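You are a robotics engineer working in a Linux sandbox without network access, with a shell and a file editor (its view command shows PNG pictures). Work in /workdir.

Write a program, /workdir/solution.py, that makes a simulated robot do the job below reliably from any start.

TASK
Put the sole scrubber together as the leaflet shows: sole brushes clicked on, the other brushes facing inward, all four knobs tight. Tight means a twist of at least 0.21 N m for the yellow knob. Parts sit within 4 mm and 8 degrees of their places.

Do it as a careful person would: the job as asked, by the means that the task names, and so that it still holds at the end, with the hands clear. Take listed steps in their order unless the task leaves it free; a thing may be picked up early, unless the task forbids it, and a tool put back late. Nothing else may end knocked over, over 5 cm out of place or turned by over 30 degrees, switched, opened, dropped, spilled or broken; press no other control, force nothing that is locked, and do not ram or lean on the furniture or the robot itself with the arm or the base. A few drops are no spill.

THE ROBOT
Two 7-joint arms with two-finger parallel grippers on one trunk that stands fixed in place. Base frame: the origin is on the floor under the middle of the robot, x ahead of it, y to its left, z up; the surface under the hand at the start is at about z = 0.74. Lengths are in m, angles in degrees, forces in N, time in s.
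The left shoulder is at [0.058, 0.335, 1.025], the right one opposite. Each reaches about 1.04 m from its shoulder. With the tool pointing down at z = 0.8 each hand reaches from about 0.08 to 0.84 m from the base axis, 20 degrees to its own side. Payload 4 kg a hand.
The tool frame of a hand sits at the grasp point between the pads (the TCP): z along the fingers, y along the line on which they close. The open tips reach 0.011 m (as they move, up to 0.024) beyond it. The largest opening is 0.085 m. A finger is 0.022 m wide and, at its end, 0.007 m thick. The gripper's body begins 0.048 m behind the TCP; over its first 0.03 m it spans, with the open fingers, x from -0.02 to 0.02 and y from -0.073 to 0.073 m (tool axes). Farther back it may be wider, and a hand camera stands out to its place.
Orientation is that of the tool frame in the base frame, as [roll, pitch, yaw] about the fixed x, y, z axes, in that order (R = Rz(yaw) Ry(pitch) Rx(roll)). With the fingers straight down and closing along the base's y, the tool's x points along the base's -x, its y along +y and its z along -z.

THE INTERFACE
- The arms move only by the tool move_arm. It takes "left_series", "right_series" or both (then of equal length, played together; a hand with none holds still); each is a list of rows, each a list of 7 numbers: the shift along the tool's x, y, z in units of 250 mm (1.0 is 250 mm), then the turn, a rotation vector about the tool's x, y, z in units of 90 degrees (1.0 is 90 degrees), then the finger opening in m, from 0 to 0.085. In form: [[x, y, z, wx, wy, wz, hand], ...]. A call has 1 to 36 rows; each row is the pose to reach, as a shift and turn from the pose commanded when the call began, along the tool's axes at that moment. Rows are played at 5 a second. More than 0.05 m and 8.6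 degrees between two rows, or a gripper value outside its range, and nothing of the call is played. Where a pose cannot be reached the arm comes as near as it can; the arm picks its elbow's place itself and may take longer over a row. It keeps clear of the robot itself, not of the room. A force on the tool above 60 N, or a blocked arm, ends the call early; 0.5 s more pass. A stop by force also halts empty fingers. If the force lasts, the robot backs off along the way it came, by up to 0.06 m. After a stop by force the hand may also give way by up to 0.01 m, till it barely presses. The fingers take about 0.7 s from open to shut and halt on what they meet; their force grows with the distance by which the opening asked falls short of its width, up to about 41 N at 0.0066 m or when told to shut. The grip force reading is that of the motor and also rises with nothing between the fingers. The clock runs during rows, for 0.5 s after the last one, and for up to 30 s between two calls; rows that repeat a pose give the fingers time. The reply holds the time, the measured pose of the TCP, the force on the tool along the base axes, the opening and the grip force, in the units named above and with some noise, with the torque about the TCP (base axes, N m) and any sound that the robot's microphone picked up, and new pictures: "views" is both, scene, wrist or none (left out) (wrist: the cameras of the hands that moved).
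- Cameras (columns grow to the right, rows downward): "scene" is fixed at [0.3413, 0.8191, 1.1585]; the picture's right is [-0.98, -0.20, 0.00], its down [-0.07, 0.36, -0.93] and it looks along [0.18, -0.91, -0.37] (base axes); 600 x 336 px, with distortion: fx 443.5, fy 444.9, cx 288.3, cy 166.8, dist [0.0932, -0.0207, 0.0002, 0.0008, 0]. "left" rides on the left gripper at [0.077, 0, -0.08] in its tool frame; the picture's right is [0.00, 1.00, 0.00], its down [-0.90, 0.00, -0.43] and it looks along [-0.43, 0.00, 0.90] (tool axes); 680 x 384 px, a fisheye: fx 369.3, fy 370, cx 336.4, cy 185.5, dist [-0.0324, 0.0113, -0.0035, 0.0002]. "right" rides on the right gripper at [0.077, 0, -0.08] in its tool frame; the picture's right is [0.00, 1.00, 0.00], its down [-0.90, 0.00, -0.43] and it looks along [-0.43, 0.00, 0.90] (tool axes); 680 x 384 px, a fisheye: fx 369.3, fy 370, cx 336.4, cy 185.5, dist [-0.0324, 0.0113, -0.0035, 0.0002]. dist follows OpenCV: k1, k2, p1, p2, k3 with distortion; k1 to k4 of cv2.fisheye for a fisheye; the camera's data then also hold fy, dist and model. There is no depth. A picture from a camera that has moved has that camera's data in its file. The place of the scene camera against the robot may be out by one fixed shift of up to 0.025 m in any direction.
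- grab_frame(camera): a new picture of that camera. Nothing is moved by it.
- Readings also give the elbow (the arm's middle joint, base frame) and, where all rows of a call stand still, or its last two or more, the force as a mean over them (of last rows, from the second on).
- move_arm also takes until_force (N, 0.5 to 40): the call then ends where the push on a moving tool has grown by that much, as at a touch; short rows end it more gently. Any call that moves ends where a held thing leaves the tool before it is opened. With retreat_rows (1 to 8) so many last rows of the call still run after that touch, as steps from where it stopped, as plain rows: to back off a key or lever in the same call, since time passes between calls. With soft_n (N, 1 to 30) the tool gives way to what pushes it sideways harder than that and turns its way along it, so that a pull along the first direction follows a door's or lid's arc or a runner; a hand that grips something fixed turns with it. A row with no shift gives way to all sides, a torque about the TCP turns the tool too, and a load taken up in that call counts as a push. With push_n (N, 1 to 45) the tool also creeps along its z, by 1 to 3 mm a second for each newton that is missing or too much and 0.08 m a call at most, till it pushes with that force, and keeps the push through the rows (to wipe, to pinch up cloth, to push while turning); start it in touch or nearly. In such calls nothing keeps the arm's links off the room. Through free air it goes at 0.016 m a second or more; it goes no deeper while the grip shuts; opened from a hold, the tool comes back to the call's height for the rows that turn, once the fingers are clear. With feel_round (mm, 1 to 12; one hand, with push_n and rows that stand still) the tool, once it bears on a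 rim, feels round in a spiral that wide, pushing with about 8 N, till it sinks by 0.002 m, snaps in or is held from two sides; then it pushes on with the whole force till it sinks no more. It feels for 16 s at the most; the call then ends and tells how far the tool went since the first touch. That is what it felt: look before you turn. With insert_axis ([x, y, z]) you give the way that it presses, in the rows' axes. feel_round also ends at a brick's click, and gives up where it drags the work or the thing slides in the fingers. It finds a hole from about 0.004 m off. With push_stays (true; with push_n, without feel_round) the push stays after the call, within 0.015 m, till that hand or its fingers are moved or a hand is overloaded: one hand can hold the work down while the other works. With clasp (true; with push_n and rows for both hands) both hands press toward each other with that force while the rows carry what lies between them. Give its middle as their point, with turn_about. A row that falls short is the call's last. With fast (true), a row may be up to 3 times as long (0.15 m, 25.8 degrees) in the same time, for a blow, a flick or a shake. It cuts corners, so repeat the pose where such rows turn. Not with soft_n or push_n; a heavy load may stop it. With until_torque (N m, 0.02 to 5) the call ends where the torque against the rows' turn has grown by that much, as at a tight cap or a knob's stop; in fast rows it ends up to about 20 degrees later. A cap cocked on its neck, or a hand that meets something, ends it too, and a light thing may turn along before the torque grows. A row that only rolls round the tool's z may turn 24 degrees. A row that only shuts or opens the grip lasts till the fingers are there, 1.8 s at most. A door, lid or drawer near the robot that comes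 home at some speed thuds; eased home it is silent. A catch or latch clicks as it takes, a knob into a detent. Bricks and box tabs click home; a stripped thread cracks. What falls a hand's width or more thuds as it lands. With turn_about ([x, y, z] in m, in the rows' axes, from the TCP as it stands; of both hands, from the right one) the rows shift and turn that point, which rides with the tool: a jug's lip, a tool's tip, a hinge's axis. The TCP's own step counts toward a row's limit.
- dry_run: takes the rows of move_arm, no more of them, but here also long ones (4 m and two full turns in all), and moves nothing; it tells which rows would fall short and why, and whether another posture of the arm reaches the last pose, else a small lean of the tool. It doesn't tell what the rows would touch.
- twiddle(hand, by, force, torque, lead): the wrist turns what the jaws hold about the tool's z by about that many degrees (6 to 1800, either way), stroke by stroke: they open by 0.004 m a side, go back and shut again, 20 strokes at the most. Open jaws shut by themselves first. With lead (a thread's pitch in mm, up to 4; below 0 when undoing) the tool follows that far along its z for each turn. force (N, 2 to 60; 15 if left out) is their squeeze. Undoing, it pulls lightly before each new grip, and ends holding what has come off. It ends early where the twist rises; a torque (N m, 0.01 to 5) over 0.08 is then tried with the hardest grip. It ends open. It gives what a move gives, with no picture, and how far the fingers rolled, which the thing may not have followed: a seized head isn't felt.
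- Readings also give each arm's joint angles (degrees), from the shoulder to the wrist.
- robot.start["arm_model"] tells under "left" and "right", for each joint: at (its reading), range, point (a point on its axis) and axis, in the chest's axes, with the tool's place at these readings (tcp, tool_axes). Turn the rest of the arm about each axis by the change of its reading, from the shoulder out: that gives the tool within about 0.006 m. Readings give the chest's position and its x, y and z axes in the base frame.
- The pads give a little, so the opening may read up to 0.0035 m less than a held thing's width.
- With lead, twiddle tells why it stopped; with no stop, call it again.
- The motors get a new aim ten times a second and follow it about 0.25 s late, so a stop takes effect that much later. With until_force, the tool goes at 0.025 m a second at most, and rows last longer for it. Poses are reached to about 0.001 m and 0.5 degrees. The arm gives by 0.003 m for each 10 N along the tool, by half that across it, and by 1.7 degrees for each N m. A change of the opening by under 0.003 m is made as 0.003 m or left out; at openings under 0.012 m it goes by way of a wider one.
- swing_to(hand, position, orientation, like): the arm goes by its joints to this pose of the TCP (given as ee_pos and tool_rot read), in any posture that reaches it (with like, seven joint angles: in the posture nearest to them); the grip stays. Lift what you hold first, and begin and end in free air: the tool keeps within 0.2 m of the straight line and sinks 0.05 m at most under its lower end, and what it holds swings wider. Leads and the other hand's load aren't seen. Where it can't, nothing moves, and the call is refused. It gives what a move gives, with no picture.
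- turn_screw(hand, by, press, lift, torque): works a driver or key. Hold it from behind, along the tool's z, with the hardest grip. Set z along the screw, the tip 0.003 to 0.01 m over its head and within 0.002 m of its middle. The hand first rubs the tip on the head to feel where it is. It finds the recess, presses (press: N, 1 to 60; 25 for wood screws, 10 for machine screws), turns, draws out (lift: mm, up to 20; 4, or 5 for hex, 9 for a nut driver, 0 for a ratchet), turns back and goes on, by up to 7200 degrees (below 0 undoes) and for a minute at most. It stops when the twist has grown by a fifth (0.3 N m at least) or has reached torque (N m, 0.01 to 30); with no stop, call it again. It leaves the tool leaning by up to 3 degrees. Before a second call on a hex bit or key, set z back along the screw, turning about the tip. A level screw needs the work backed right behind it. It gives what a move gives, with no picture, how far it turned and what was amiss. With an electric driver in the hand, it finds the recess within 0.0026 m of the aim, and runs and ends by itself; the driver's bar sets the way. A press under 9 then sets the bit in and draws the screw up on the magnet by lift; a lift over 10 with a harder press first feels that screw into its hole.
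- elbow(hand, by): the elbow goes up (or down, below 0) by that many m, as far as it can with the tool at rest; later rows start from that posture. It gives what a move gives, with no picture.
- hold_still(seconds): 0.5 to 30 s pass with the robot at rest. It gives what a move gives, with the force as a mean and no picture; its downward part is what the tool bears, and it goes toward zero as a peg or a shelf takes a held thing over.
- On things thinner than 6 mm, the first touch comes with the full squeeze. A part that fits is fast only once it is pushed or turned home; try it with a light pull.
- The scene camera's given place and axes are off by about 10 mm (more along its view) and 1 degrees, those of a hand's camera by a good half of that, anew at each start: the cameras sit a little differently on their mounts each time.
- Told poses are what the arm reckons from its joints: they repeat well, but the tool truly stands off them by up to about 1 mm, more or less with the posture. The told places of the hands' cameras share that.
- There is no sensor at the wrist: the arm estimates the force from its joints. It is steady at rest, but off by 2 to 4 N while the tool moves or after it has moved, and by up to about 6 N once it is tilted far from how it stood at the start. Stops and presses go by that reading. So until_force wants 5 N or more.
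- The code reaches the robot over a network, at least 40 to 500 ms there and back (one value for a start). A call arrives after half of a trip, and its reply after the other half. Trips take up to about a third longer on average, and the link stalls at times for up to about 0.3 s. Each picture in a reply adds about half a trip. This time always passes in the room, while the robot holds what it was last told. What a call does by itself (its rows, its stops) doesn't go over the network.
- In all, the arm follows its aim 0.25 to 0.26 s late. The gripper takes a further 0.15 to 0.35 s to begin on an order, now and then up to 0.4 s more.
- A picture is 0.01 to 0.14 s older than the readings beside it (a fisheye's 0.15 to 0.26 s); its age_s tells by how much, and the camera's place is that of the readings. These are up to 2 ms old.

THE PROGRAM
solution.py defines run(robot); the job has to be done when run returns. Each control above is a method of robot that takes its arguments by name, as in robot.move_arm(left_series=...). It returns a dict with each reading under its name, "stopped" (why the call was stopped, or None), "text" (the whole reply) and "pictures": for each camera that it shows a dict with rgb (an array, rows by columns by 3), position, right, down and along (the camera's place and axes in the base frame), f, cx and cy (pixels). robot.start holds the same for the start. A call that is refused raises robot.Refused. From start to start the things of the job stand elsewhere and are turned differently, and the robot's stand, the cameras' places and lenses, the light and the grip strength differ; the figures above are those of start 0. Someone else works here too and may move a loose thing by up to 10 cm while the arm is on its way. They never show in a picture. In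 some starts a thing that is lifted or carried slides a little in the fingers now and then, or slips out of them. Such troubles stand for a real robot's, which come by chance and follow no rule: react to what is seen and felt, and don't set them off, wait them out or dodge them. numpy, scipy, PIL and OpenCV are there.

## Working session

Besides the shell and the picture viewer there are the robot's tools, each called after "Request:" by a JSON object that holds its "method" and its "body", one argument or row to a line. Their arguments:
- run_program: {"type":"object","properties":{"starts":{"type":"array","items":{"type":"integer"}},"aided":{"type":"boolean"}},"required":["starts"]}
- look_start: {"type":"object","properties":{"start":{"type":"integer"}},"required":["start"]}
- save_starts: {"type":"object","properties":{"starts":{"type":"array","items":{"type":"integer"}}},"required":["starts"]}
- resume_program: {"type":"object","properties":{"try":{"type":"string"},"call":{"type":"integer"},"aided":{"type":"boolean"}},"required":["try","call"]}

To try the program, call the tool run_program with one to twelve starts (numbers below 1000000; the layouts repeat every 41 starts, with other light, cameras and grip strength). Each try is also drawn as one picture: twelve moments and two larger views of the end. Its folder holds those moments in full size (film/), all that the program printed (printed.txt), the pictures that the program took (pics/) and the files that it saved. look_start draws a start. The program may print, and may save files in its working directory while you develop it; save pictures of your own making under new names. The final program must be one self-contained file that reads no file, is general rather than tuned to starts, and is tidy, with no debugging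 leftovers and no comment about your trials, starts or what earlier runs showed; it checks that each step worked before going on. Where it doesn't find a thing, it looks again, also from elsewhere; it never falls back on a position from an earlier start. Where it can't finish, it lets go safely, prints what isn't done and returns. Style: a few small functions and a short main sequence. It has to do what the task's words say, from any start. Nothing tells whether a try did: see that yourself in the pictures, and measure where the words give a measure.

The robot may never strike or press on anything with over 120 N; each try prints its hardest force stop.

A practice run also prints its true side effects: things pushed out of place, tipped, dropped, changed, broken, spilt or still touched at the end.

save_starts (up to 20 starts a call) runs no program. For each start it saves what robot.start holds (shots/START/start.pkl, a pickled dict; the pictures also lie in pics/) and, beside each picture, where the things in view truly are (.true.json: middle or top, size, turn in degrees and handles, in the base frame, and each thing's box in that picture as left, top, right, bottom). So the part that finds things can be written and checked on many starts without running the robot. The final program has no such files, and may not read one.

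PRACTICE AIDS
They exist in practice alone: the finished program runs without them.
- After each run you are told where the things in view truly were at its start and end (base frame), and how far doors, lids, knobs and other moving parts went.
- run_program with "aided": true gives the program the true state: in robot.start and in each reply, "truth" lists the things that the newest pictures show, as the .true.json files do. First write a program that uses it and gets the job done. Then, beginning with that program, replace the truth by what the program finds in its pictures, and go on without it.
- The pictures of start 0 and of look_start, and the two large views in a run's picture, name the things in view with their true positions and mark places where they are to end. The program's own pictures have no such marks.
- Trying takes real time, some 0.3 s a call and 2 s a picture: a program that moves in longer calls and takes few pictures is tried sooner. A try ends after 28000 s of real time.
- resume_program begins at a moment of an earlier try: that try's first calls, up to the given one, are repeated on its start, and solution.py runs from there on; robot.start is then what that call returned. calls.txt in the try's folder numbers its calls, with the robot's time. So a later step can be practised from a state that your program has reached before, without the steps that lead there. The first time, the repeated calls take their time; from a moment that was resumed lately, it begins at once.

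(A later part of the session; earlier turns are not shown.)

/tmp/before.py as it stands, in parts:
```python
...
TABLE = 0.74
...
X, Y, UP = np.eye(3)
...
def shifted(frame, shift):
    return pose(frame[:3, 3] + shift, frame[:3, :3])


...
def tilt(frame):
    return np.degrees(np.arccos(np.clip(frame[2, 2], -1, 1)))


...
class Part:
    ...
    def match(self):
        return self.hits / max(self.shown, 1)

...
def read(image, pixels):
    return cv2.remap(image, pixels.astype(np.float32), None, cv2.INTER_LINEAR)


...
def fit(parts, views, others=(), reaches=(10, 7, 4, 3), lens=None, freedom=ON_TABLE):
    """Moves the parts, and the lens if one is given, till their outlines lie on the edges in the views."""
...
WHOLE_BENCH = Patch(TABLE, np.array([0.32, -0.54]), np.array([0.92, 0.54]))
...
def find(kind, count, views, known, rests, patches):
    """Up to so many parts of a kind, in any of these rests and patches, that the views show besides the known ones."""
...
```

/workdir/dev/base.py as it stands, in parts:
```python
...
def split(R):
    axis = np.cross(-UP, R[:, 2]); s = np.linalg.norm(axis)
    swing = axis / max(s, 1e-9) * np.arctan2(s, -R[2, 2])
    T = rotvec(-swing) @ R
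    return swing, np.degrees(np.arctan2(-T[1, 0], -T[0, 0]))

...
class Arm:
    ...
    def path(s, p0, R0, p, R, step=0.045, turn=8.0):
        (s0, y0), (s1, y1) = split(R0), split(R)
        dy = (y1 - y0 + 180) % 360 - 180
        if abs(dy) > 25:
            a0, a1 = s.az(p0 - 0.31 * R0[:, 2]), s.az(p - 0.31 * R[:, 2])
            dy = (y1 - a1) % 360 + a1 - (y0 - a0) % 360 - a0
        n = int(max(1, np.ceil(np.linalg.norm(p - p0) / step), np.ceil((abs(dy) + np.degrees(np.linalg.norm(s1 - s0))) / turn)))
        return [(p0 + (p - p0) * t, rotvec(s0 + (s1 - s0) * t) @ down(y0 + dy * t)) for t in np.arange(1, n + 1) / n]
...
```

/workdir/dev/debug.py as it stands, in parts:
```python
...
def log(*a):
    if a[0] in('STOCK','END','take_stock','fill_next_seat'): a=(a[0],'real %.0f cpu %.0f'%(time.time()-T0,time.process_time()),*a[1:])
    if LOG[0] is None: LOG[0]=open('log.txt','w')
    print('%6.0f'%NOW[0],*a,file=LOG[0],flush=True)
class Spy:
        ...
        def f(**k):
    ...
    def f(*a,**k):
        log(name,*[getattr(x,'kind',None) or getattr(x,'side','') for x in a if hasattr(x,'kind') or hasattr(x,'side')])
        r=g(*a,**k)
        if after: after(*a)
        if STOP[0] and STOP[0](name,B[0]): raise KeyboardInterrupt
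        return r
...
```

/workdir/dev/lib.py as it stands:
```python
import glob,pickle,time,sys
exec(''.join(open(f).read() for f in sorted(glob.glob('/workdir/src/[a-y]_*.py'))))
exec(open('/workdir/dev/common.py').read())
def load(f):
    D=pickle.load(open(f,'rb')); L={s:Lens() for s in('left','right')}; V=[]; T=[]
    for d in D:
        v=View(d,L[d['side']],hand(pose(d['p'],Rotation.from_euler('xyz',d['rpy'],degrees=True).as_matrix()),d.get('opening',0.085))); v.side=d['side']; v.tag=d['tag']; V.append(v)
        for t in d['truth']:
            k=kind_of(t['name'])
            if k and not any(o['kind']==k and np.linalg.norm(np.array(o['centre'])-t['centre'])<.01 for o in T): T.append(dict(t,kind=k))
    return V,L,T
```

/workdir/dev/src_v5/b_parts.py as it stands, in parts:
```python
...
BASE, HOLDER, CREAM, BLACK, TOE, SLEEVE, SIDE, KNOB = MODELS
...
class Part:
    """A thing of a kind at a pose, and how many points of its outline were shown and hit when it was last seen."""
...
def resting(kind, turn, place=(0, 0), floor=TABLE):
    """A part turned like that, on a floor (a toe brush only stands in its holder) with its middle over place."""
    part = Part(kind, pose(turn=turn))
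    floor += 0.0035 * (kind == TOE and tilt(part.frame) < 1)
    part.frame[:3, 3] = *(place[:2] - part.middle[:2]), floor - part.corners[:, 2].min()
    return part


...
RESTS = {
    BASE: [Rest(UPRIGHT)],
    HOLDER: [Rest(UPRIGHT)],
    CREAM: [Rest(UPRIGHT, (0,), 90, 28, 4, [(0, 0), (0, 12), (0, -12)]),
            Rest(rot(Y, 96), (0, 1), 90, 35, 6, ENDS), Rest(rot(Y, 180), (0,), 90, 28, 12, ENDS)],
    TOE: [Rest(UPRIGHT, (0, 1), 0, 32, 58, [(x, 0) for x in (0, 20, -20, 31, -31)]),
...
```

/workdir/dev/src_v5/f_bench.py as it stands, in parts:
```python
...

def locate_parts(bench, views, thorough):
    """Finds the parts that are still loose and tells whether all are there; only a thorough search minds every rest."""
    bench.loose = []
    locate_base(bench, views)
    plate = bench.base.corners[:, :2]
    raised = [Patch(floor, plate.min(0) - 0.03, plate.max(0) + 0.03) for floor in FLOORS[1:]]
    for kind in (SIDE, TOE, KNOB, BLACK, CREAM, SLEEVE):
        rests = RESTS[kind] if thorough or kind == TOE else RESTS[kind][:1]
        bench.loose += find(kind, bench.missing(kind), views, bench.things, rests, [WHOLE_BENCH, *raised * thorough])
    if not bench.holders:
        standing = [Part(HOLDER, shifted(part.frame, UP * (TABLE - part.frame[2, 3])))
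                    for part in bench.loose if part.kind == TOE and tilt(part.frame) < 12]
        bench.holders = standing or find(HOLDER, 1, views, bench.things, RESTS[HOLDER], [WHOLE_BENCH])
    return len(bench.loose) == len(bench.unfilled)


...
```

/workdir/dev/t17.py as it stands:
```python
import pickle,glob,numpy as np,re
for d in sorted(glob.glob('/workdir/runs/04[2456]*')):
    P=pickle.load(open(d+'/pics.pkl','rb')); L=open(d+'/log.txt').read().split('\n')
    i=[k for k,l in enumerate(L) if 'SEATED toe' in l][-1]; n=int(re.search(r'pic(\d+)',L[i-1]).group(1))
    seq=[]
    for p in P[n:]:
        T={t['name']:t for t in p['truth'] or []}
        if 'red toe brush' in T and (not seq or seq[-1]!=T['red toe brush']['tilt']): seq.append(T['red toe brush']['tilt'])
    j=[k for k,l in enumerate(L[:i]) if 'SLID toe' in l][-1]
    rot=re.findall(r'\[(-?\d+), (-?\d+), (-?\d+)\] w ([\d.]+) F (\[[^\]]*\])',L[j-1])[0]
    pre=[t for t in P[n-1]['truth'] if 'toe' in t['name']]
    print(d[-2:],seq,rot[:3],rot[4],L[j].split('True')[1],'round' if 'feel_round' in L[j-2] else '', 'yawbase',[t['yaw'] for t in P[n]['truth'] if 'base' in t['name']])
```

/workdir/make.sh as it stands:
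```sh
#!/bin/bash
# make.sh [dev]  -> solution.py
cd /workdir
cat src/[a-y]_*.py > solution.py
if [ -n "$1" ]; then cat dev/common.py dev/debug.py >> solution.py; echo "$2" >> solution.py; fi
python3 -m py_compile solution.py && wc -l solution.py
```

```bash
cd /workdir && python3 - <<'EOF'
p='src/f_bench.py'; s=open(p).read()
old=s[s.index("    if not bench.holders:\n"):s.index("    return len(bench.loose) == len(bench.unfilled)")]
s=s.replace(old,"    bench.holders = bench.holders or find_holder(bench, views)\n")
s=s.replace('''def locate_parts(bench, views, thorough):''','''def find_holder(bench, views):
    """The toe brush's holder: under that brush if it stands there, or else anywhere on the bench."""
    under = [Part(HOLDER, shifted(part.frame, UP * (TABLE - part.frame[2, 3])))
             for part in bench.loose if part.kind == TOE and tilt(part.frame) < 12]
    fit(under, views, bench.things, (4, 3))
    return [holder for holder in under if holder.match > 0.4] or find(HOLDER, 1, views, bench.things, RESTS[HOLDER], [WHOLE_BENCH])


def locate_parts(bench, views, thorough):''')
s=s.replace('''    return [holder for holder in under if holder.match > 0.4] or find(HOLDER, 1, views, bench.things, RESTS[HOLDER], [WHOLE_BENCH])
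''','''    shown = [holder for holder in under if holder.match > 0.4]
    return shown or find(HOLDER, 1, views, bench.things, RESTS[HOLDER], [WHOLE_BENCH])
''')
open(p,'w').write(s)
p='src/b_parts.py'; s=open(p).read()
old='"""A part turned like that, on a floor (a toe brush only stands in its holder) with its middle over place."""'
assert old in s
s=s.replace(old,'"""A part turned like that, on a floor (an upright toe brush as high as in its holder) with its middle over place."""')
open(p,'w').write(s)
EOF
diff dev/src_v5/f_bench.py src/f_bench.py
OMP_NUM_THREADS=1 timeout 400 python3 dev/t21.py 048_start3[6789] 047_start3[01] 042_start47 044_start5[23] 045_start6[024] | cut -c1-150
```

```text
72a73,81
> def find_holder(bench, views):
>     """The toe brush's holder: under that brush if it stands there, or else anywhere on the bench."""
>     under = [Part(HOLDER, shifted(part.frame, UP * (TABLE - part.frame[2, 3])))
>              for part in bench.loose if part.kind == TOE and tilt(part.frame) < 12]
>     fit(under, views, bench.things, (4, 3))
>     shown = [holder for holder in under if holder.match > 0.4]
>     return shown or find(HOLDER, 1, views, bench.things, RESTS[HOLDER], [WHOLE_BENCH])
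> 
> 
82,85c91
<     if not bench.holders:
<         standing = [Part(HOLDER, shifted(part.frame, UP * (TABLE - part.frame[2, 3])))
<                     for part in bench.loose if part.kind == TOE and tilt(part.frame) < 12]
<         bench.holders = standing or find(HOLDER, 1, views, bench.things, RESTS[HOLDER], [WHOLE_BENCH])
---
>     bench.holders = bench.holders or find_holder(bench, views)
048_start36  all True toe tilt 0 z 0.7435 H[0.614 0.117] under: 0.00/240 moved 1.2 found [0.614 0.117] 0.74/473 d67
048_start37  all True toe tilt 0 z 0.7435 H[0.514 0.267] under: 0.90/191 moved 1.6 found 
048_start38  all True toe tilt 56 z 0.7518  found 
048_start39  all True toe tilt 0 z 0.7435 H[0.564 0.266] under: 0.77/222 moved 1.1 found 
047_start30  all True toe tilt 0 z 0.7435 H[0.514 0.167] under: 0.84/298 moved 1.1 found 
047_start31  all True toe tilt 0 z 0.7435 H[0.612 0.266] under: 0.06/217 moved 3.9 found [0.613 0.266] 0.79/206 d18
042_start47  all True toe tilt 0 z 0.7435 H[0.563 0.213] under: 0.00/309 moved 6.9 found [0.563 0.213] 0.79/313 d68
044_start52  all True toe tilt 0 z 0.7435 H[0.613 0.216] under: 0.69/291 moved 0.3 found 
044_start53  all False toe tilt 0 z 0.7435 H[0.612 0.267] under: 0.75/237 moved 1.6 found 
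045_start60  all True toe tilt 0 z 0.7435 H[0.612 0.167] under: 0.73/347 moved 1.1 found 
045_start62  all True toe tilt 0 z 0.7435 H[0.513 0.167] under: 0.87/297 moved 1.4 found [0.513 0.167] 0.87/298 d10
045_start64  all True toe tilt 43 z 0.7446 H[0.613 0.167] found [0.613 0.167] 0.80/363 d50
```

```bash
cd /workdir && (OMP_NUM_THREADS=1 timeout 560 python3 dev/sim.py $(seq 0 14) > /tmp/s0.txt & OMP_NUM_THREADS=1 timeout 560 python3 dev/sim.py $(seq 15 29) > /tmp/s1.txt; wait); cat /tmp/s0.txt /tmp/s1.txt | cut -c1-170
```

```text
 0 pass:toe 6s
 1 DRAG5 pass:toe 9s
 2 pass:toe 6s
 3 move:black(t0,p30) pass:toe move:knob(t0,p10) 9s
 4 DRAG1 pass:toe 5s
 5 DRAG2 move:black(t0,p0) 11s
 6 move:knob(t0,p20) 7s
 7 DRAG3 pass:toe 6s
 8 5s
 9 pass:toe 6s
 10 move:sleeve(t0,p0) move:sleeve(t0,p0) move:sleeve(t0,p0) move:knob(t0,p0) DRAG8 pass:toe 20s
 11 DRAG4 move:side(t0,p0) 9s
 12 move:knob(t0,p0) DRAG2 8s
 13 pass:toe 6s
 14 move:sleeve(t0,p0) move:knob(t0,p0) DRAG4 pass:toe move:knob(t0,p10) 15s
 15 DRAG4 pass:toe move:knob(t0,p10) 9s
 16 pass:toe 8s
 17 7s
 18 pass:toe move:side(t0,p0) 8s
 19 6s
 20 6s
 21 move:black(t0,p20) 9s
 22 8s
 23 move:knob(t0,p0) DRAG4 move:sleeve(t0,p30) move:toe(t0,p20) move:side(t0,p0) 13s
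 24 pass:toe 6s
 25 6s
 26 DRAG1 7s
 27 DRAG3 pass:toe 6s
 28 8s
 29 pass:toe move:side(t0,p10) move:knob(t0,p10) 7s
```

```bash
cd /workdir && cp -r src dev/src_v6 && ./make.sh && grep -c "dev only" solution.py; awk 'length>135' solution.py | wc -l
```

```text
1559 solution.py
0
0
```

Request:
{"method": "run_program", "body": {
  "starts": [118,113,120,88,105,133]
}}

```text
start 118: the program ran to its end; ended at 2572 s after 704 calls; force stops 0; side effects: none; picture: runs/051_start118/film.png
truly, at the start (base frame, m): scrubber base middle [0.673, -0.121, 0.792], turned -91.0 degrees; red toe brush middle [0.579, 0.056, 0.782], turned 65.0 degrees; blue side brush middle [0.732, -0.287, 0.76], turned -93.0 degrees; blue side brush middle [0.803, -0.386, 0.76], turned -95.0 degrees; spacer sleeve middle [0.498, -0.017, 0.759], turned 7.0 degrees; spacer sleeve middle [0.502, 0.109, 0.759], turned 7.0 degrees; spacer sleeve middle [0.597, -0.382, 0.759], turned -178.0 degrees; spacer sleeve middle [0.654, -0.375, 0.759], turned -105.0 degrees; black sole brush middle [0.82, -0.054, 0.758], turned -178.0 degrees; cream sole brush middle [0.672, 0.189, 0.758], turned -96.0 degrees; black sole brush middle [0.79, 0.106, 0.758], turned -92.0 degrees; yellow knob middle [0.506, 0.188, 0.75], turned -35.0 degrees; yellow knob middle [0.488, 0.05, 0.75], turned -149.0 degrees; yellow knob middle [0.671, -0.437, 0.75], turned -20.0 degrees; yellow knob middle [0.554, -0.293, 0.75], turned -44.0 degrees
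truly, at the end (base frame, m): scrubber base middle [0.643, -0.129, 0.792], turned -89.0 degrees; red toe brush middle [0.727, -0.127, 0.8], turned -89.0 degrees; blue side brush middle [0.629, -0.048, 0.813], turned -89.0 degrees; blue side brush middle [0.632, -0.21, 0.813], turned 91.0 degrees; spacer sleeve middle [0.681, -0.034, 0.773], turned -55.0 degrees; spacer sleeve middle [0.685, -0.222, 0.773], turned -159.0 degrees; spacer sleeve middle [0.577, -0.036, 0.773], turned 152.0 degrees; spacer sleeve middle [0.58, -0.224, 0.773], turned -165.0 degrees; black sole brush middle [0.632, -0.176, 0.772], turned -89.0 degrees; cream sole brush middle [0.631, -0.129, 0.772], turned -89.0 degrees; black sole brush middle [0.63, -0.082, 0.772], turned -89.0 degrees; yellow knob middle [0.577, -0.036, 0.843], turned 35.0 degrees; yellow knob middle [0.681, -0.034, 0.843], turned 95.0 degrees; yellow knob middle [0.685, -0.222, 0.843], turned 28.0 degrees; yellow knob middle [0.581, -0.224, 0.843], turned -26.0 degrees; brown carton back bottom flap middle [0.554, 0.555, 0.751], turned to 0.0 degrees (shut 90.0, open 0.0)
truly, parts that move: brown carton back bottom flap turns from 90 (shut) to 0 (open) degrees: 0 at the start, 0 to 0 on the way, 0 at the end; brown carton right bottom flap turns from 90 (shut) to 0 (open) degrees: -0 at the start, -0 to -0 on the way, -0 at the end
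the toe brush is not where it should be
the sleeve slipped out of the fingers
the sleeve slipped out of the fingers
The scrubber is together.

start 113: the program ran to its end; ended at 1774 s after 492 calls; force stops 0; side effects: none; picture: runs/051_start113/film.png
truly, at the start (base frame, m): scrubber base middle [0.719, 0.02, 0.792], turned -92.0 degrees; red toe brush middle [0.594, 0.267, 0.782], turned 93.0 degrees; blue side brush middle [0.743, -0.145, 0.76], turned -95.0 degrees; blue side brush middle [0.723, -0.312, 0.76], turned 64.0 degrees; spacer sleeve middle [0.522, 0.152, 0.759], turned 173.0 degrees; spacer sleeve middle [0.512, 0.106, 0.759], turned -143.0 degrees; spacer sleeve middle [0.483, -0.189, 0.759], turned 104.0 degrees; spacer sleeve middle [0.488, 0.053, 0.759], turned 65.0 degrees; black sole brush middle [0.723, 0.179, 0.758], turned -91.0 degrees; cream sole brush middle [0.728, 0.313, 0.758], turned -82.0 degrees; black sole brush middle [0.731, 0.242, 0.758], turned -98.0 degrees; yellow knob middle [0.463, 0.16, 0.75], turned 84.0 degrees; yellow knob middle [0.534, 0.325, 0.75], turned -22.0 degrees; yellow knob middle [0.545, -0.01, 0.75], turned -156.0 degrees; yellow knob middle [0.584, -0.171, 0.75], turned 114.0 degrees; red tape gun middle [0.647, 0.474, 0.769], turned 10.0 degrees
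truly, at the end (base frame, m): scrubber base middle [0.656, 0.023, 0.792], turned -92.0 degrees; red toe brush middle [0.737, 0.018, 0.8], turned -92.0 degrees; blue side brush middle [0.648, 0.104, 0.813], turned -92.0 degrees; blue side brush middle [0.641, -0.058, 0.813], turned 88.0 degrees; spacer sleeve middle [0.596, 0.12, 0.773], turned 140.0 degrees; spacer sleeve middle [0.7, 0.114, 0.773], turned -24.0 degrees; spacer sleeve middle [0.692, -0.072, 0.773], turned 13.0 degrees; spacer sleeve middle [0.588, -0.069, 0.773], turned -176.0 degrees; black sole brush middle [0.646, 0.07, 0.772], turned -92.0 degrees; cream sole brush middle [0.644, 0.023, 0.772], turned -92.0 degrees; black sole brush middle [0.643, -0.024, 0.772], turned -92.0 degrees; yellow knob middle [0.7, 0.115, 0.843], turned 149.0 degrees; yellow knob middle [0.596, 0.119, 0.843], turned 32.0 degrees; yellow knob middle [0.589, -0.069, 0.843], turned 84.0 degrees; yellow knob middle [0.693, -0.073, 0.843], turned 92.0 degrees; short white post middle [0.615, -0.51, 0.764], turned 90.0 degrees
truly, parts that move: brown carton right bottom flap turns from 90 (shut) to 0 (open) degrees: -0 at the start, -0 to -0 on the way, -0 at the end; brown carton back bottom flap turns from 90 (shut) to 0 (open) degrees: 0 at the start, 0 to 0 on the way, 0 at the end
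the knob is not where it was
The scrubber is together.

start 120: the program ran to its end; ended at 1857 s after 478 calls; force stops 0; side effects: none; picture: runs/051_start120/film.png
truly, at the start (base frame, m): scrubber base middle [0.59, 0.023, 0.792], turned -88.0 degrees; red toe brush middle [0.498, 0.291, 0.77], turned 94.0 degrees; blue side brush middle [0.627, -0.145, 0.76], turned -94.0 degrees; blue side brush middle [0.6, -0.306, 0.76], turned -49.0 degrees; spacer sleeve middle [0.54, 0.341, 0.759], turned -29.0 degrees; spacer sleeve middle [0.635, 0.354, 0.759], turned 175.0 degrees; spacer sleeve middle [0.396, -0.078, 0.759], turned 107.0 degrees; spacer sleeve middle [0.443, -0.143, 0.759], turned 173.0 degrees; black sole brush middle [0.64, 0.198, 0.758], turned -91.0 degrees; cream sole brush middle [0.663, 0.307, 0.758], turned -85.0 degrees; black sole brush middle [0.638, 0.255, 0.758], turned -88.0 degrees; yellow knob middle [0.438, 0.186, 0.75], turned -115.0 degrees; yellow knob middle [0.385, 0.124, 0.75], turned 179.0 degrees; yellow knob middle [0.512, -0.203, 0.75], turned -77.0 degrees; yellow knob middle [0.371, -0.189, 0.75], turned -38.0 degrees
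truly, at the end (base frame, m): scrubber base middle [0.591, 0.023, 0.792], turned -88.0 degrees; red toe brush middle [0.671, 0.026, 0.8], turned -88.0 degrees; blue side brush middle [0.577, 0.104, 0.813], turned -88.0 degrees; blue side brush middle [0.582, -0.058, 0.813], turned 92.0 degrees; spacer sleeve middle [0.525, 0.115, 0.773], turned -119.0 degrees; spacer sleeve middle [0.628, 0.118, 0.773], turned 87.0 degrees; spacer sleeve middle [0.529, -0.073, 0.773], turned 80.0 degrees; spacer sleeve middle [0.634, -0.07, 0.773], turned 118.0 degrees; black sole brush middle [0.58, -0.024, 0.772], turned -88.0 degrees; cream sole brush middle [0.579, 0.023, 0.772], turned -88.0 degrees; black sole brush middle [0.577, 0.07, 0.772], turned -89.0 degrees; yellow knob middle [0.628, 0.118, 0.843], turned -26.0 degrees; yellow knob middle [0.633, -0.07, 0.843], turned 35.0 degrees; yellow knob middle [0.529, -0.073, 0.843], turned -85.0 degrees; yellow knob middle [0.524, 0.115, 0.843], turned 38.0 degrees; short white post middle [0.515, -0.51, 0.764], turned 90.0 degrees
the fingers did not close on the toe brush as they should
The scrubber is together.

start 88: the program ran to its end; ended at 1774 s after 487 calls; force stops 0; side effects: none; picture: runs/051_start88/film.png
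truly, at the start (base frame, m): scrubber base middle [0.636, -0.016, 0.792], turned -89.0 degrees; red toe brush middle [0.515, 0.164, 0.782], turned 180.0 degrees; blue side brush middle [0.537, -0.3, 0.76], turned -78.0 degrees; blue side brush middle [0.72, -0.219, 0.76], turned 50.0 degrees; spacer sleeve middle [0.518, -0.191, 0.759], turned -90.0 degrees; spacer sleeve middle [0.456, 0.039, 0.759], turned -127.0 degrees; spacer sleeve middle [0.481, -0.053, 0.759], turned 79.0 degrees; spacer sleeve middle [0.476, 0.118, 0.759], turned 0.0 degrees; black sole brush middle [0.717, 0.149, 0.758], turned -82.0 degrees; cream sole brush middle [0.706, 0.283, 0.758], turned -72.0 degrees; black sole brush middle [0.68, 0.215, 0.758], turned -92.0 degrees; yellow knob middle [0.424, -0.054, 0.75], turned -146.0 degrees; yellow knob middle [0.429, 0.168, 0.75], turned 176.0 degrees; yellow knob middle [0.601, -0.179, 0.75], turned 154.0 degrees; yellow knob middle [0.802, -0.074, 0.75], turned 153.0 degrees; lace spool middle [0.585, -0.49, 0.752], turned 90.0 degrees
truly, at the end (base frame, m): scrubber base middle [0.636, -0.016, 0.792], turned -89.0 degrees; red toe brush middle [0.719, -0.015, 0.8], turned -89.0 degrees; blue side brush middle [0.624, 0.065, 0.813], turned -89.0 degrees; blue side brush middle [0.624, -0.097, 0.813], turned 91.0 degrees; spacer sleeve middle [0.676, -0.11, 0.773], turned -179.0 degrees; spacer sleeve middle [0.675, 0.078, 0.773], turned 54.0 degrees; spacer sleeve middle [0.572, -0.111, 0.773], turned 45.0 degrees; spacer sleeve middle [0.571, 0.078, 0.773], turned -122.0 degrees; black sole brush middle [0.624, -0.063, 0.772], turned -90.0 degrees; cream sole brush middle [0.624, -0.016, 0.772], turned -90.0 degrees; black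 sole brush middle [0.623, 0.031, 0.772], turned -90.0 degrees; yellow knob middle [0.677, -0.11, 0.843], turned 90.0 degrees; yellow knob middle [0.573, -0.111, 0.843], turned 33.0 degrees; yellow knob middle [0.675, 0.078, 0.843], turned 93.0 degrees; yellow knob middle [0.571, 0.077, 0.843], turned 153.0 degrees; brown carton right bottom flap middle [0.508, 0.62, 0.744], turned to -0.0 degrees (shut 90.0, open 0.0)
truly, parts that move: brown carton right bottom flap turns from 90 (shut) to 0 (open) degrees: -0 at the start, -0 to -0 on the way, -0 at the end
the knob is not where it was
The scrubber is together.

start 105: the program ran to its end; ended at 2083 s after 583 calls; force stops 0; side effects: none; picture: runs/051_start105/film.png
truly, at the start (base frame, m): scrubber base middle [0.681, -0.071, 0.792], turned -88.0 degrees; red toe brush middle [0.588, 0.211, 0.77], turned 112.0 degrees; blue side brush middle [0.779, -0.238, 0.76], turned -84.0 degrees; blue side brush middle [0.817, -0.369, 0.76], turned -164.0 degrees; spacer sleeve middle [0.598, 0.085, 0.759], turned -122.0 degrees; spacer sleeve middle [0.829, -0.044, 0.759], turned 63.0 degrees; spacer sleeve middle [0.476, 0.109, 0.759], turned 135.0 degrees; spacer sleeve middle [0.667, -0.222, 0.759], turned -171.0 degrees; black sole brush middle [0.732, 0.103, 0.758], turned -95.0 degrees; cream sole brush middle [0.709, 0.253, 0.758], turned -89.0 degrees; black sole brush middle [0.749, 0.187, 0.758], turned -86.0 degrees; yellow knob middle [0.527, 0.111, 0.75], turned -60.0 degrees; yellow knob middle [0.501, 0.197, 0.75], turned -61.0 degrees; yellow knob middle [0.514, 0.018, 0.75], turned 85.0 degrees; yellow knob middle [0.512, -0.205, 0.75], turned 88.0 degrees
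truly, at the end (base frame, m): scrubber base middle [0.647, -0.055, 0.792], turned -93.0 degrees; red toe brush middle [0.73, -0.059, 0.8], turned -93.0 degrees; blue side brush middle [0.639, 0.026, 0.813], turned -93.0 degrees; blue side brush middle [0.631, -0.135, 0.813], turned 87.0 degrees; spacer sleeve middle [0.691, 0.037, 0.773], turned -36.0 degrees; spacer sleeve middle [0.578, -0.146, 0.773], turned -119.0 degrees; spacer sleeve middle [0.587, 0.042, 0.773], turned 42.0 degrees; spacer sleeve middle [0.682, -0.151, 0.773], turned 75.0 degrees; black sole brush middle [0.637, -0.008, 0.772], turned -93.0 degrees; cream sole brush middle [0.635, -0.055, 0.772], turned -93.0 degrees; black sole brush middle [0.632, -0.102, 0.772], turned -93.0 degrees; yellow knob middle [0.691, 0.036, 0.843], turned 150.0 degrees; yellow knob middle [0.588, 0.042, 0.843], turned -45.0 degrees; yellow knob middle [0.578, -0.146, 0.843], turned -27.0 degrees; yellow knob middle [0.682, -0.151, 0.843], turned -27.0 degrees; brown carton right bottom flap middle [0.558, 0.57, 0.744], turned to -0.0 degrees (shut 90.0, open 0.0)
truly, parts that move: brown carton right bottom flap turns from 90 (shut) to 0 (open) degrees: -0 at the start, -0 to -0 on the way, -0 at the end; brown carton back bottom flap turns from 90 (shut) to 0 (open) degrees: 0 at the start, 0 to 0 on the way, 0 at the end
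the sleeve slipped out of the fingers
the side brush slipped out of the fingers
The scrubber is together.

start 133: the program ran to its end; ended at 1786 s after 510 calls; force stops 0; side effects: none; picture: runs/051_start133/film.png
truly, at the start (base frame, m): scrubber base middle [0.737, -0.02, 0.792], turned -94.0 degrees; red toe brush middle [0.591, 0.286, 0.757], turned 174.0 degrees; blue side brush middle [0.731, -0.214, 0.76], turned -98.0 degrees; blue side brush middle [0.775, -0.327, 0.76], turned -116.0 degrees; spacer sleeve middle [0.557, -0.12, 0.759], turned -62.0 degrees; spacer sleeve middle [0.538, 0.086, 0.759], turned -83.0 degrees; spacer sleeve middle [0.57, -0.009, 0.759], turned 163.0 degrees; spacer sleeve middle [0.571, 0.141, 0.759], turned -76.0 degrees; black sole brush middle [0.731, 0.141, 0.758], turned -84.0 degrees; cream sole brush middle [0.784, 0.284, 0.758], turned 103.0 degrees; black sole brush middle [0.749, 0.204, 0.758], turned -90.0 degrees; yellow knob middle [0.488, 0.11, 0.75], turned 159.0 degrees; yellow knob middle [0.498, 0.198, 0.75], turned -33.0 degrees; yellow knob middle [0.522, 0.002, 0.75], turned -172.0 degrees; yellow knob middle [0.517, -0.183, 0.75], turned 103.0 degrees; red tape gun middle [0.647, 0.424, 0.769], turned 10.0 degrees
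truly, at the end (base frame, m): scrubber base middle [0.653, -0.013, 0.792], turned -94.0 degrees; red toe brush middle [0.733, -0.02, 0.8], turned -94.0 degrees; blue side brush middle [0.636, -0.093, 0.813], turned 86.0 degrees; blue side brush middle [0.647, 0.068, 0.813], turned -94.0 degrees; spacer sleeve middle [0.597, 0.086, 0.773], turned -158.0 degrees; spacer sleeve middle [0.582, -0.103, 0.773], turned -117.0 degrees; spacer sleeve middle [0.686, -0.109, 0.773], turned 68.0 degrees; spacer sleeve middle [0.7, 0.078, 0.773], turned 11.0 degrees; black sole brush middle [0.645, 0.035, 0.772], turned -94.0 degrees; cream sole brush middle [0.641, -0.012, 0.772], turned 85.0 degrees; black sole brush middle [0.637, -0.059, 0.772], turned -94.0 degrees; yellow knob middle [0.7, 0.077, 0.843], turned -151.0 degrees; yellow knob middle [0.596, 0.085, 0.843], turned 28.0 degrees; yellow knob middle [0.686, -0.11, 0.843], turned 142.0 degrees; yellow knob middle [0.582, -0.102, 0.843], turned 81.0 degrees; brown carton right bottom flap middle [0.558, 0.62, 0.744], turned to -0.0 degrees (shut 90.0, open 0.0)
truly, parts that move: brown carton right bottom flap turns from 90 (shut) to 0 (open) degrees: -0 at the start, -0 to -0 on the way, -0 at the end; brown carton back bottom flap turns from 90 (shut) to 0 (open) degrees: 0 at the start, 0 to 0 on the way, 0 at the end
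The scrubber is together.
```

```bash
cd /workdir && cat > dev/t22.py <<'EOF'
import pickle,glob,numpy as np,re
for d in sorted(glob.glob('/workdir/runs/04[012456]*')):
    try:
        P=pickle.load(open(d+'/pics.pkl','rb')); L=open(d+'/log.txt').read().split('\n')
        i=[k for k,l in enumerate(L) if 'SEATED toe' in l][-1]; n=int(re.search(r'pic(\d+)',L[i-1]).group(1))
    except Exception as e: continue
    prev=None; out=[]; pk=n
    for k in range(n,len(P)):
        T={t['name']:t for t in P[k]['truth'] or []}
        if 'red toe brush' in T:
            t=T['red toe brush']
            if prev is None or t['tilt']!=prev:
                a=[j for j,l in enumerate(L) if l.endswith('pic%d'%pk)][0]; b=[j for j,l in enumerate(L) if l.endswith('pic%d'%k)][0]
                ev=[' '.join(l.split()[1:4]) for l in L[a:b] if re.match(r'\s*\d+ (pick|mount|slide_on|finish|TROUBLE|SLID|drag|TIGHT|ON_POST)',l)]
                cnt=sum('finish_step' in l for l in L[:b])
                out.append((t['tilt'],cnt,ev,'round' if any('feel_round' in l for l in L[a:b]) else ''))
            prev=t['tilt']; pk=k
    print(d[-11:],out)
EOF
python3 dev/t22.py; python3 dev/t17.py
```

```text
041_start42 [(0, 4, [], '')]
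041_start44 [(0, 4, [], '')]
041_start46 [(0, 4, [], ''), (5, 5, ['slide_on right', 'SLID sleeve True', 'finish_step sleeve right', 'pick sleeve'], '')]
041_start51 [(3, 4, [], '')]
042_start43 [(0, 4, [], '')]
042_start45 [(0, 4, [], '')]
042_start47 [(0, 4, [], '')]
042_start48 [(4, 4, [], ''), (5, 6, ['slide_on right', 'SLID sleeve False'], 'round')]
044_start49 [(0, 4, [], '')]
044_start50 [(0, 4, [], ''), (5, 5, ['slide_on right', 'SLID sleeve True', 'finish_step sleeve right', 'pick sleeve'], '')]
044_start52 [(0, 4, [], '')]
044_start53 [(0, 4, [], '')]
044_start54 [(4, 4, [], ''), (5, 12, ['slide_on right', 'ON_POST', 'SLID knob True', 'finish_step knob right', 'pick knob'], 'round')]
044_start55 [(0, 4, [], ''), (2, 5, ['slide_on right', 'SLID sleeve True', 'finish_step sleeve right', 'pick sleeve'], ''), (0, 7, ['slide_on left', 'SLID sleeve True', 'finish_step sleeve left', 'pick sleeve'], '')]
045_start56 [(0, 4, [], ''), (4, 5, ['slide_on left', 'SLID sleeve True', 'finish_step sleeve left', 'pick sleeve'], 'round')]
045_start58 [(0, 4, [], ''), (5, 5, ['slide_on right', 'SLID sleeve True', 'finish_step sleeve right', 'pick sleeve'], '')]
045_start59 [(0, 4, [], ''), (4, 5, ['slide_on right', 'SLID sleeve True', 'finish_step sleeve right', 'pick sleeve'], '')]
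045_start60 [(0, 4, [], '')]
045_start61 [(0, 4, [], '')]
045_start62 [(0, 4, [], '')]
045_start64 [(0, 4, [], ''), (4, 5, ['slide_on right', 'SLID sleeve True', 'finish_step sleeve right', 'pick sleeve'], ''), (5, 11, ['slide_on right', 'ON_POST', 'SLID knob True', 'finish_step knob right', 'pick knob'], 'round')]
045_start65 [(0, 4, [], '')]
046_start66 [(0, 4, [], '')]
046_start67 [(0, 4, [], '')]
046_start68 [(0, 4, [], '')]
046_start70 [(0, 4, [], ''), (5, 5, ['slide_on right', 'SLID sleeve True', 'finish_step sleeve right', 'pick sleeve'], '')]
046_start83 [(0, 4, [], '')]
046_start85 [(0, 4, [], '')]
046_start92 [(0, 4, [], '')]
046_start97 [(0, 4, [], '')]
43 [0] ('-179', '31', '-91') [0, 1, 2]  [-0.5  3.9  0. ] turn 1.6 round yawbase [-91.0]
45 [0] ('180', '42', '-89') [-1, 0, 4]  [-0.5  0.1 -0.7] turn 0.6  yawbase [-89.0]
47 [0] ('180', '-20', '90') [0, 0, -1]  [-2.3  2.5 -1.5] turn 0.4 round yawbase [-90.0]
48 [4, 5] ('180', '20', '-90') [1, 0, 2]  [-0.2  1.3  0.9] turn 0.8 round yawbase [-90.0]
49 [0] ('180', '-19', '83') [-2, 1, 4]  [-2.2 -0.   0.7] turn 0.4 round yawbase [-98.0]
50 [0, 5] ('180', '39', '-88') [0, 2, 1]  [ 0.1 -3.6 -1.5] turn 0.7 round yawbase [-88.0]
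52 [0] ('180', '-30', '81') [-1, -2, 1]  [-2.4  0.5 -0.2] turn 1.3 round yawbase [-98.0]
53 [0] ('179', '31', '89') [1, 0, 1]  [-1.6 -0.1 -0.1] turn 1.2 round yawbase [-90.0]
54 [4, 5] ('-180', '30', '93') [0, -2, 1]  [-0.4 -0.6 -0.8] turn 0.5  yawbase [-87.0]
55 [0, 2, 0] ('180', '43', '-88') [-3, 1, 1]  [-0.8 -3.2 -0.9] turn 1.8 round yawbase [-88.0]
56 [0, 4] ('-180', '19', '-102') [0, -2, 0]  [ 0.2  1.8 -1.7] turn 1.2 round yawbase [-102.0]
58 [0, 5] ('180', '-10', '86') [0, 0, 2]  [-1.3 -0.4 -0.5] turn 0.4 round yawbase [-94.0]
59 [0, 4] ('-180', '20', '-88') [1, -2, 2]  [-0.3 -0.1 -1.3] turn 0.7  yawbase [-88.0]
60 [0] ('180', '-30', '92') [-2, 0, 0]  [-1.2  0.1 -0.6] turn 0.1  yawbase [-87.0]
61 [0] ('180', '-10', '87') [1, -2, -1]  [-2.3  0.4 -1.2] turn 2.1 round yawbase [-91.0]
62 [0] ('180', '1', '-91') [-2, 1, 0]  [-1.   1.7 -1.8] turn 1.3 round yawbase [-90.0]
64 [0, 4, 5] ('180', '43', '88') [0, 0, 0]  [-4.1 -0.7 -1.7] turn 1.2 round yawbase [-92.0]
65 [0] ('178', '22', '94') [-1, 0, 1]  [-3.6  0.5 -0.5] turn 2.2 round yawbase [-85.0]
66 [0] ('-179', '15', '93') [-1, 1, 2]  [-0.2 -1.4  0.2] turn 0.7 round yawbase [-87.0]
67 [0] ('178', '31', '92') [-1, 0, 3]  [-4.3 -0.1 -0.6] turn 1.4 round yawbase [-87.0]
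68 [0] ('-180', '42', '-95') [-2, 1, 0]  [ 0.1  1.  -0.4] turn 0.2  yawbase [-95.0]
70 [0, 5] ('179', '43', '91') [2, -2, 3]  [-4.5 -1.2  1.2] turn 1.0 round yawbase [-88.0]
83 [0] ('180', '-29', '23') [1, -2, 0]  [1.2 3.5 0.5] turn 1.3 round yawbase [-158.0]
85 [0] ('-180', '47', '-90') [0, 1, 0]  [0.2 1.1 0.1] turn 0.5  yawbase [-90.0]
92 [0] ('180', '31', '-93') [1, 2, 2]  [ 0.   0.6 -0. ] turn 0.7  yawbase [-93.0]
97 [0] ('-180', '19', '-102') [0, 0, 2]  [-0.  -0.8 -1.5] turn 0.9  yawbase [-102.0]
```

```bash
cd /workdir && cat > dev/t23.py <<'EOF'
import pickle,glob,numpy as np,re
for d in sorted(glob.glob('/workdir/runs/04[12456]*')):
    try:
        P=pickle.load(open(d+'/pics.pkl','rb')); L=open(d+'/log.txt').read().split('\n')
        i=[k for k,l in enumerate(L) if 'SEATED toe' in l][-1]; n=int(re.search(r'pic(\d+)',L[i-1]).group(1))
    except Exception as e: continue
    seq=[]
    for p in P[n:]:
        T={t['name']:t for t in p['truth'] or []}
        if 'red toe brush' in T and 'scrubber base' in T:
            b,t=T['scrubber base'],T['red toe brush']; a=np.radians(b['yaw']); R=np.array([[np.cos(a),np.sin(a),0],[-np.sin(a),np.cos(a),0],[0,0,1]])
            v=(R@(np.array(t['centre'])-b['centre'])*1000); seq.append((t['tilt'],v[1],v[0]))
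    S=np.array(seq); up=S[S[:,0]==0]; ln=S[S[:,0]>=4]
    j=[k for k,l in enumerate(L) if 'SLID sleeve' in l][0]; m=re.search(r'\[([-\d.]+), ([-\d.]+), ([-\d.]+)\] (\[[^\]]*\]) w \S+ F (\[[^\]]*\])',L[j-1])
    pos=(R@(np.array([float(m.group(k)) for k in(1,2,3)])-b['centre'])*1000).round()
    print(d[-11:],'up %.1f'%up[:,1].mean() if len(up) else 'up  -  ','lean %.1f'%ln[:,1].mean() if len(ln) else '         ','lat %.1f'%S[:,2].mean(),'first sleeve',pos[:2],m.group(4),m.group(5),'baseyaw',b['yaw'])
EOF
python3 dev/t23.py; sed -n '/mount sleeve/,/pick sleeve/p' runs/045_start58/log.txt | head -22 | cut -c1-190
```

```text
041_start42 up 82.5           lat 1.6 first sleeve [-95. -63.] [180, 0, -97] [-2, -2, 4] baseyaw -156.0
041_start44 up 84.0           lat 0.0 first sleeve [-94. -64.] [-180, 0, -90] [3, 0, 0] baseyaw -90.0
041_start46 up 84.0 lean 80.4 lat -0.1 first sleeve [ 94. -64.] [180, 0, -30] [1, 0, 0] baseyaw -90.0
041_start51 up  -             lat 0.4 first sleeve [-93. -63.] [-180, 0, -94] [-1, 1, 2] baseyaw -94.0
042_start43 up 83.0           lat 0.6 first sleeve [-95. -64.] [180, 0, -91] [0, -2, 1] baseyaw -91.0
042_start45 up 83.0           lat -1.4 first sleeve [ 95. -59.] [-180, 0, 91] [-3, -1, 4] baseyaw -90.0
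042_start47 up 83.0           lat -1.0 first sleeve [ 95. -64.] [180, 0, -30] [-2, 2, 1] baseyaw -89.0
042_start48 up  -   lean 81.0 lat 1.0 first sleeve [-95. -62.] [180, 0, -90] [0, -2, 1] baseyaw -90.0
044_start49 up 83.6           lat -1.6 first sleeve [-94. -64.] [180, 0, -68] [0, 0, -1] baseyaw -98.0
044_start50 up 84.0 lean 81.0 lat 0.8 first sleeve [93. 39.] [180, 0, -58] [0, 3, 0] baseyaw -88.0
044_start52 up 83.9           lat 1.2 first sleeve [ 95. -62.] [-180, 0, -38] [0, -2, 0] baseyaw -98.0
044_start53 up 84.0           lat 1.0 first sleeve [ 93. -65.] [-180, 0, -30] [-1, -1, 1] baseyaw -90.0
044_start54 up  -   lean 81.2 lat -1.8 first sleeve [ 94. -64.] [180, 0, -27] [-2, 1, -1] baseyaw -87.0
044_start55 up 83.0           lat 0.9 first sleeve [ 93. -64.] [-180, 0, -28] [-1, -1, 2] baseyaw -88.0
045_start56 up 84.0 lean 80.9 lat 0.8 first sleeve [-93. -64.] [-179, 0, -102] [1, -2, 0] baseyaw -102.0
045_start58 up 84.1 lean 81.2 lat -0.7 first sleeve [-95. -63.] [180, 0, -34] [-1, 0, 3] baseyaw -94.0
045_start59 up 83.1 lean 80.1 lat -1.2 first sleeve [92. 39.] [180, 0, -57] [1, -1, 3] baseyaw -88.0
045_start60 up 84.0           lat 2.3 first sleeve [-95. -63.] [180, 0, -88] [1, 0, 0] baseyaw -87.0
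045_start61 up 83.0           lat -0.4 first sleeve [94. 39.] [-180, 0, -61] [1, -1, 0] baseyaw -91.0
045_start62 up 83.0           lat -1.0 first sleeve [-96. -65.] [180, 0, -90] [2, 0, 0] baseyaw -90.0
045_start64 up 84.1 lean 81.1 lat 0.5 first sleeve [ 93. -64.] [180, 0, 88] [1, 0, 2] baseyaw -92.0
045_start65 up 82.3           lat 0.1 first sleeve [95. 41.] [180, 0, -55] [-1, 1, 3] baseyaw -85.0
046_start66 up 83.2           lat -0.7 first sleeve [ 93. -63.] [180, 0, 93] [-1, 0, 0] baseyaw -87.0
046_start67 up 83.0           lat 1.3 first sleeve [ 94. -63.] [-180, 0, -27] [1, 1, 0] baseyaw -87.0
046_start68 up 83.3           lat -0.3 first sleeve [-93. -64.] [-180, 0, -95] [-1, -1, 1] baseyaw -95.0
046_start70 up 84.0 lean 81.0 lat 0.9 first sleeve [ 94. -63.] [180, 0, -28] [-1, 2, 0] baseyaw -88.0
046_start83 up 82.6           lat -1.1 first sleeve [95. 41.] [-180, 0, -38] [2, -2, 2] baseyaw -158.0
046_start85 up 83.0           lat 1.0 first sleeve [-97. -64.] [-180, 0, -90] [-2, 1, 0] baseyaw -90.0
046_start92 up 83.1           lat -0.3 first sleeve [-94. -64.] [-180, 0, -93] [0, 1, 0] baseyaw -93.0
046_start97 up 83.8           lat 0.8 first sleeve [-95. -64.] [-180, 0, -102] [0, 0, 1] baseyaw -102.0
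   259 mount sleeve
   263    #124 move_ r  [0.5271, 0.0198, 0.9139] [-180, 0, -34] w 0.0206 F [-1, 0, 1] J [8, -6, -67]  
   263    #125 look r pic28
   263 CHECK base moved 0.5 0.6,0.2,0.0 y-0 t0 m0.87/136 
   264    #126 move_ r  [0.5269, 0.0185, 0.9021] [-180, 0, -34] w 0.0206 F [-1, 1, 1] J [8, -6, -67]  
   266    #127 move_ r  [0.5266, 0.0188, 0.9032] [-180, 0, -34] w 0.0206 F [0, 0, 1] J [8, -6, -66]  
   266    #128 look r pic29
   266 CHECK base moved 0.2 0.9,0.2,0.0 y-0 t0 m0.86/134 
   267    #129 move_ r  [0.5269, 0.0192, 0.8986] [180, 0, -34] w 0.0206 F [0, 0, 2] J [8, -6, -67]  
   267 slide_on right
   271    #130 move_ r {'until_force': 6} [0.527, 0.0192, 0.8821] [180, 0, -34] w 0.0206 F [-1, 0, 1] J [8, -6, -67]  
   277    #131 move_ r {'until_force': 6} [0.5267, 0.0191, 0.7989] [180, 0, -34] w 0.0206 F [-1, 0, 3] J [7, -7, -66] stopped in row 24 (right hand): the force on the tool changed by as much
   277 SLID sleeve True [-0.2  0.  -0. ] turn 0.4
   277 finish_step sleeve right
   278    #132 move_ r  [0.5267, 0.0191, 0.7989] [180, 0, -34] w 0.0297 F [-1, 1, 2] J [7, -7, -66]  
   280    #133 move_ r  [0.5272, 0.019, 0.8936] [180, 0, -34] w 0.0297 F [0, 1, 2] J [8, -6, -67]  
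   280 STATE 133 fill
   280 fill_next_seat real 339 cpu 18
   280 CHOSE sleeve [ 0.553 -0.352  0.759] right p0 right p0 cost 1.9
   280 pick sleeve
   297 mount sleeve
   300    #144 move_ r  [0.6166, -0.1767, 0.9146] [180, 0, -34] w 0.0206 F [0, 0, 2] J [8, -6, -45]  
```

```bash
cd /workdir && python3 - <<'EOF'
import glob,os,json,cv2,numpy as np
d='/workdir/runs/051_start118/pics/'
fs=sorted(glob.glob(d+'*.png'),key=lambda f:int(os.path.basename(f).split('_')[0]))
print(' '.join('%s:%.2f'%(os.path.basename(f)[:-4],json.load(open(f[:-4]+'.json'))['position'][2]) for f in fs if 240<int(os.path.basename(f).split('_')[0])<420))
EOF
```

```text
243_left:1.16 245_left:1.16 247_left:1.10 249_left:1.11 253_right:1.17 255_right:1.17 257_right:1.10 259_right:1.11 263_left:1.07 265_left:1.07 267_left:1.08 269_left:1.07 272_right:1.08 274_right:1.07 276_right:1.08 279_right:1.07 283_right:1.05 286_right:0.98 293_left:1.14 298_right:1.10 301_right:0.97 307_right:0.99 311_right:1.03 314_right:0.92 321_right:1.00 324_right:0.98 335_right:1.03 338_right:0.92 344_right:1.00 347_right:0.98 358_right:1.03 361_right:0.92 372_left:1.17 374_left:1.17 376_left:1.10 378_left:1.11 381_right:1.17 383_right:1.17 385_right:1.10 388_right:1.11 391_left:1.08 393_left:1.08 395_left:1.08 397_left:1.08 400_right:1.08 402_right:1.08 404_right:1.08 406_right:1.08 410_right:1.03 413_right:0.92
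```

View /workdir/runs/051_start118/film.png

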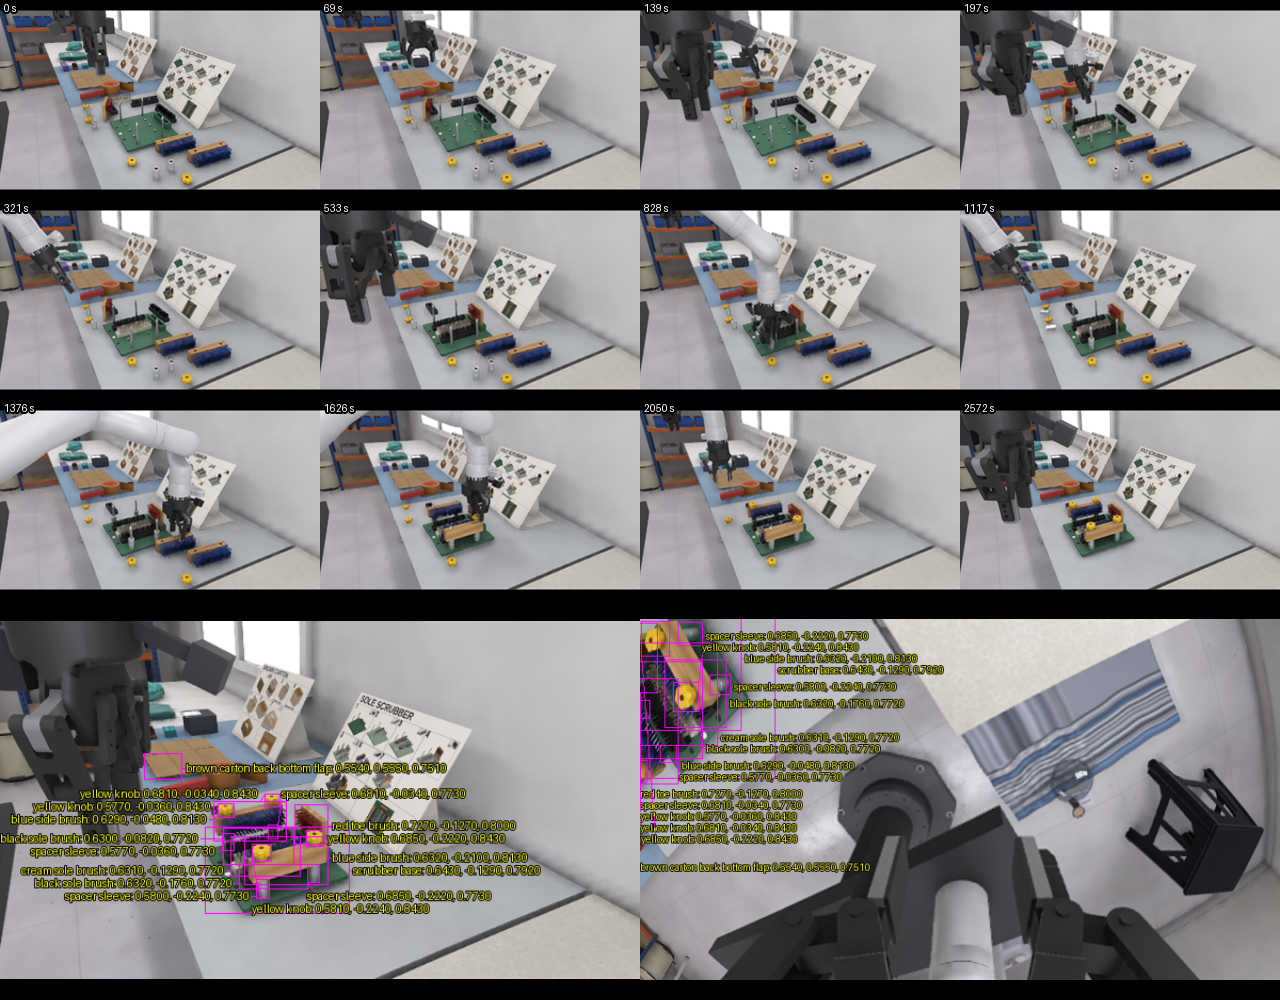

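```bash
cd /workdir && python3 - <<'EOF'
import glob,os,json,cv2,numpy as np
d='/workdir/runs/051_start118/pics/'
fs=sorted(glob.glob(d+'*.png'),key=lambda f:int(os.path.basename(f).split('_')[0]))
N=lambda f:int(os.path.basename(f).split('_')[0])
sel=[f for f in fs if N(f)<243][-4:]+[f for f in fs if N(f) in (283,286,301,307)]
ims=[]
for f in sel:
    im=cv2.imread(f); cv2.putText(im,os.path.basename(f),(5,16),0,0.5,(0,0,255),1); ims.append(im)
cv2.imwrite('dev/a.png',cv2.resize(np.vstack([np.hstack(ims[i:i+2]) for i in range(0,len(ims),2)]),None,fx=.8,fy=.8,interpolation=cv2.INTER_AREA))
EOF
```

```text
(no output)
```

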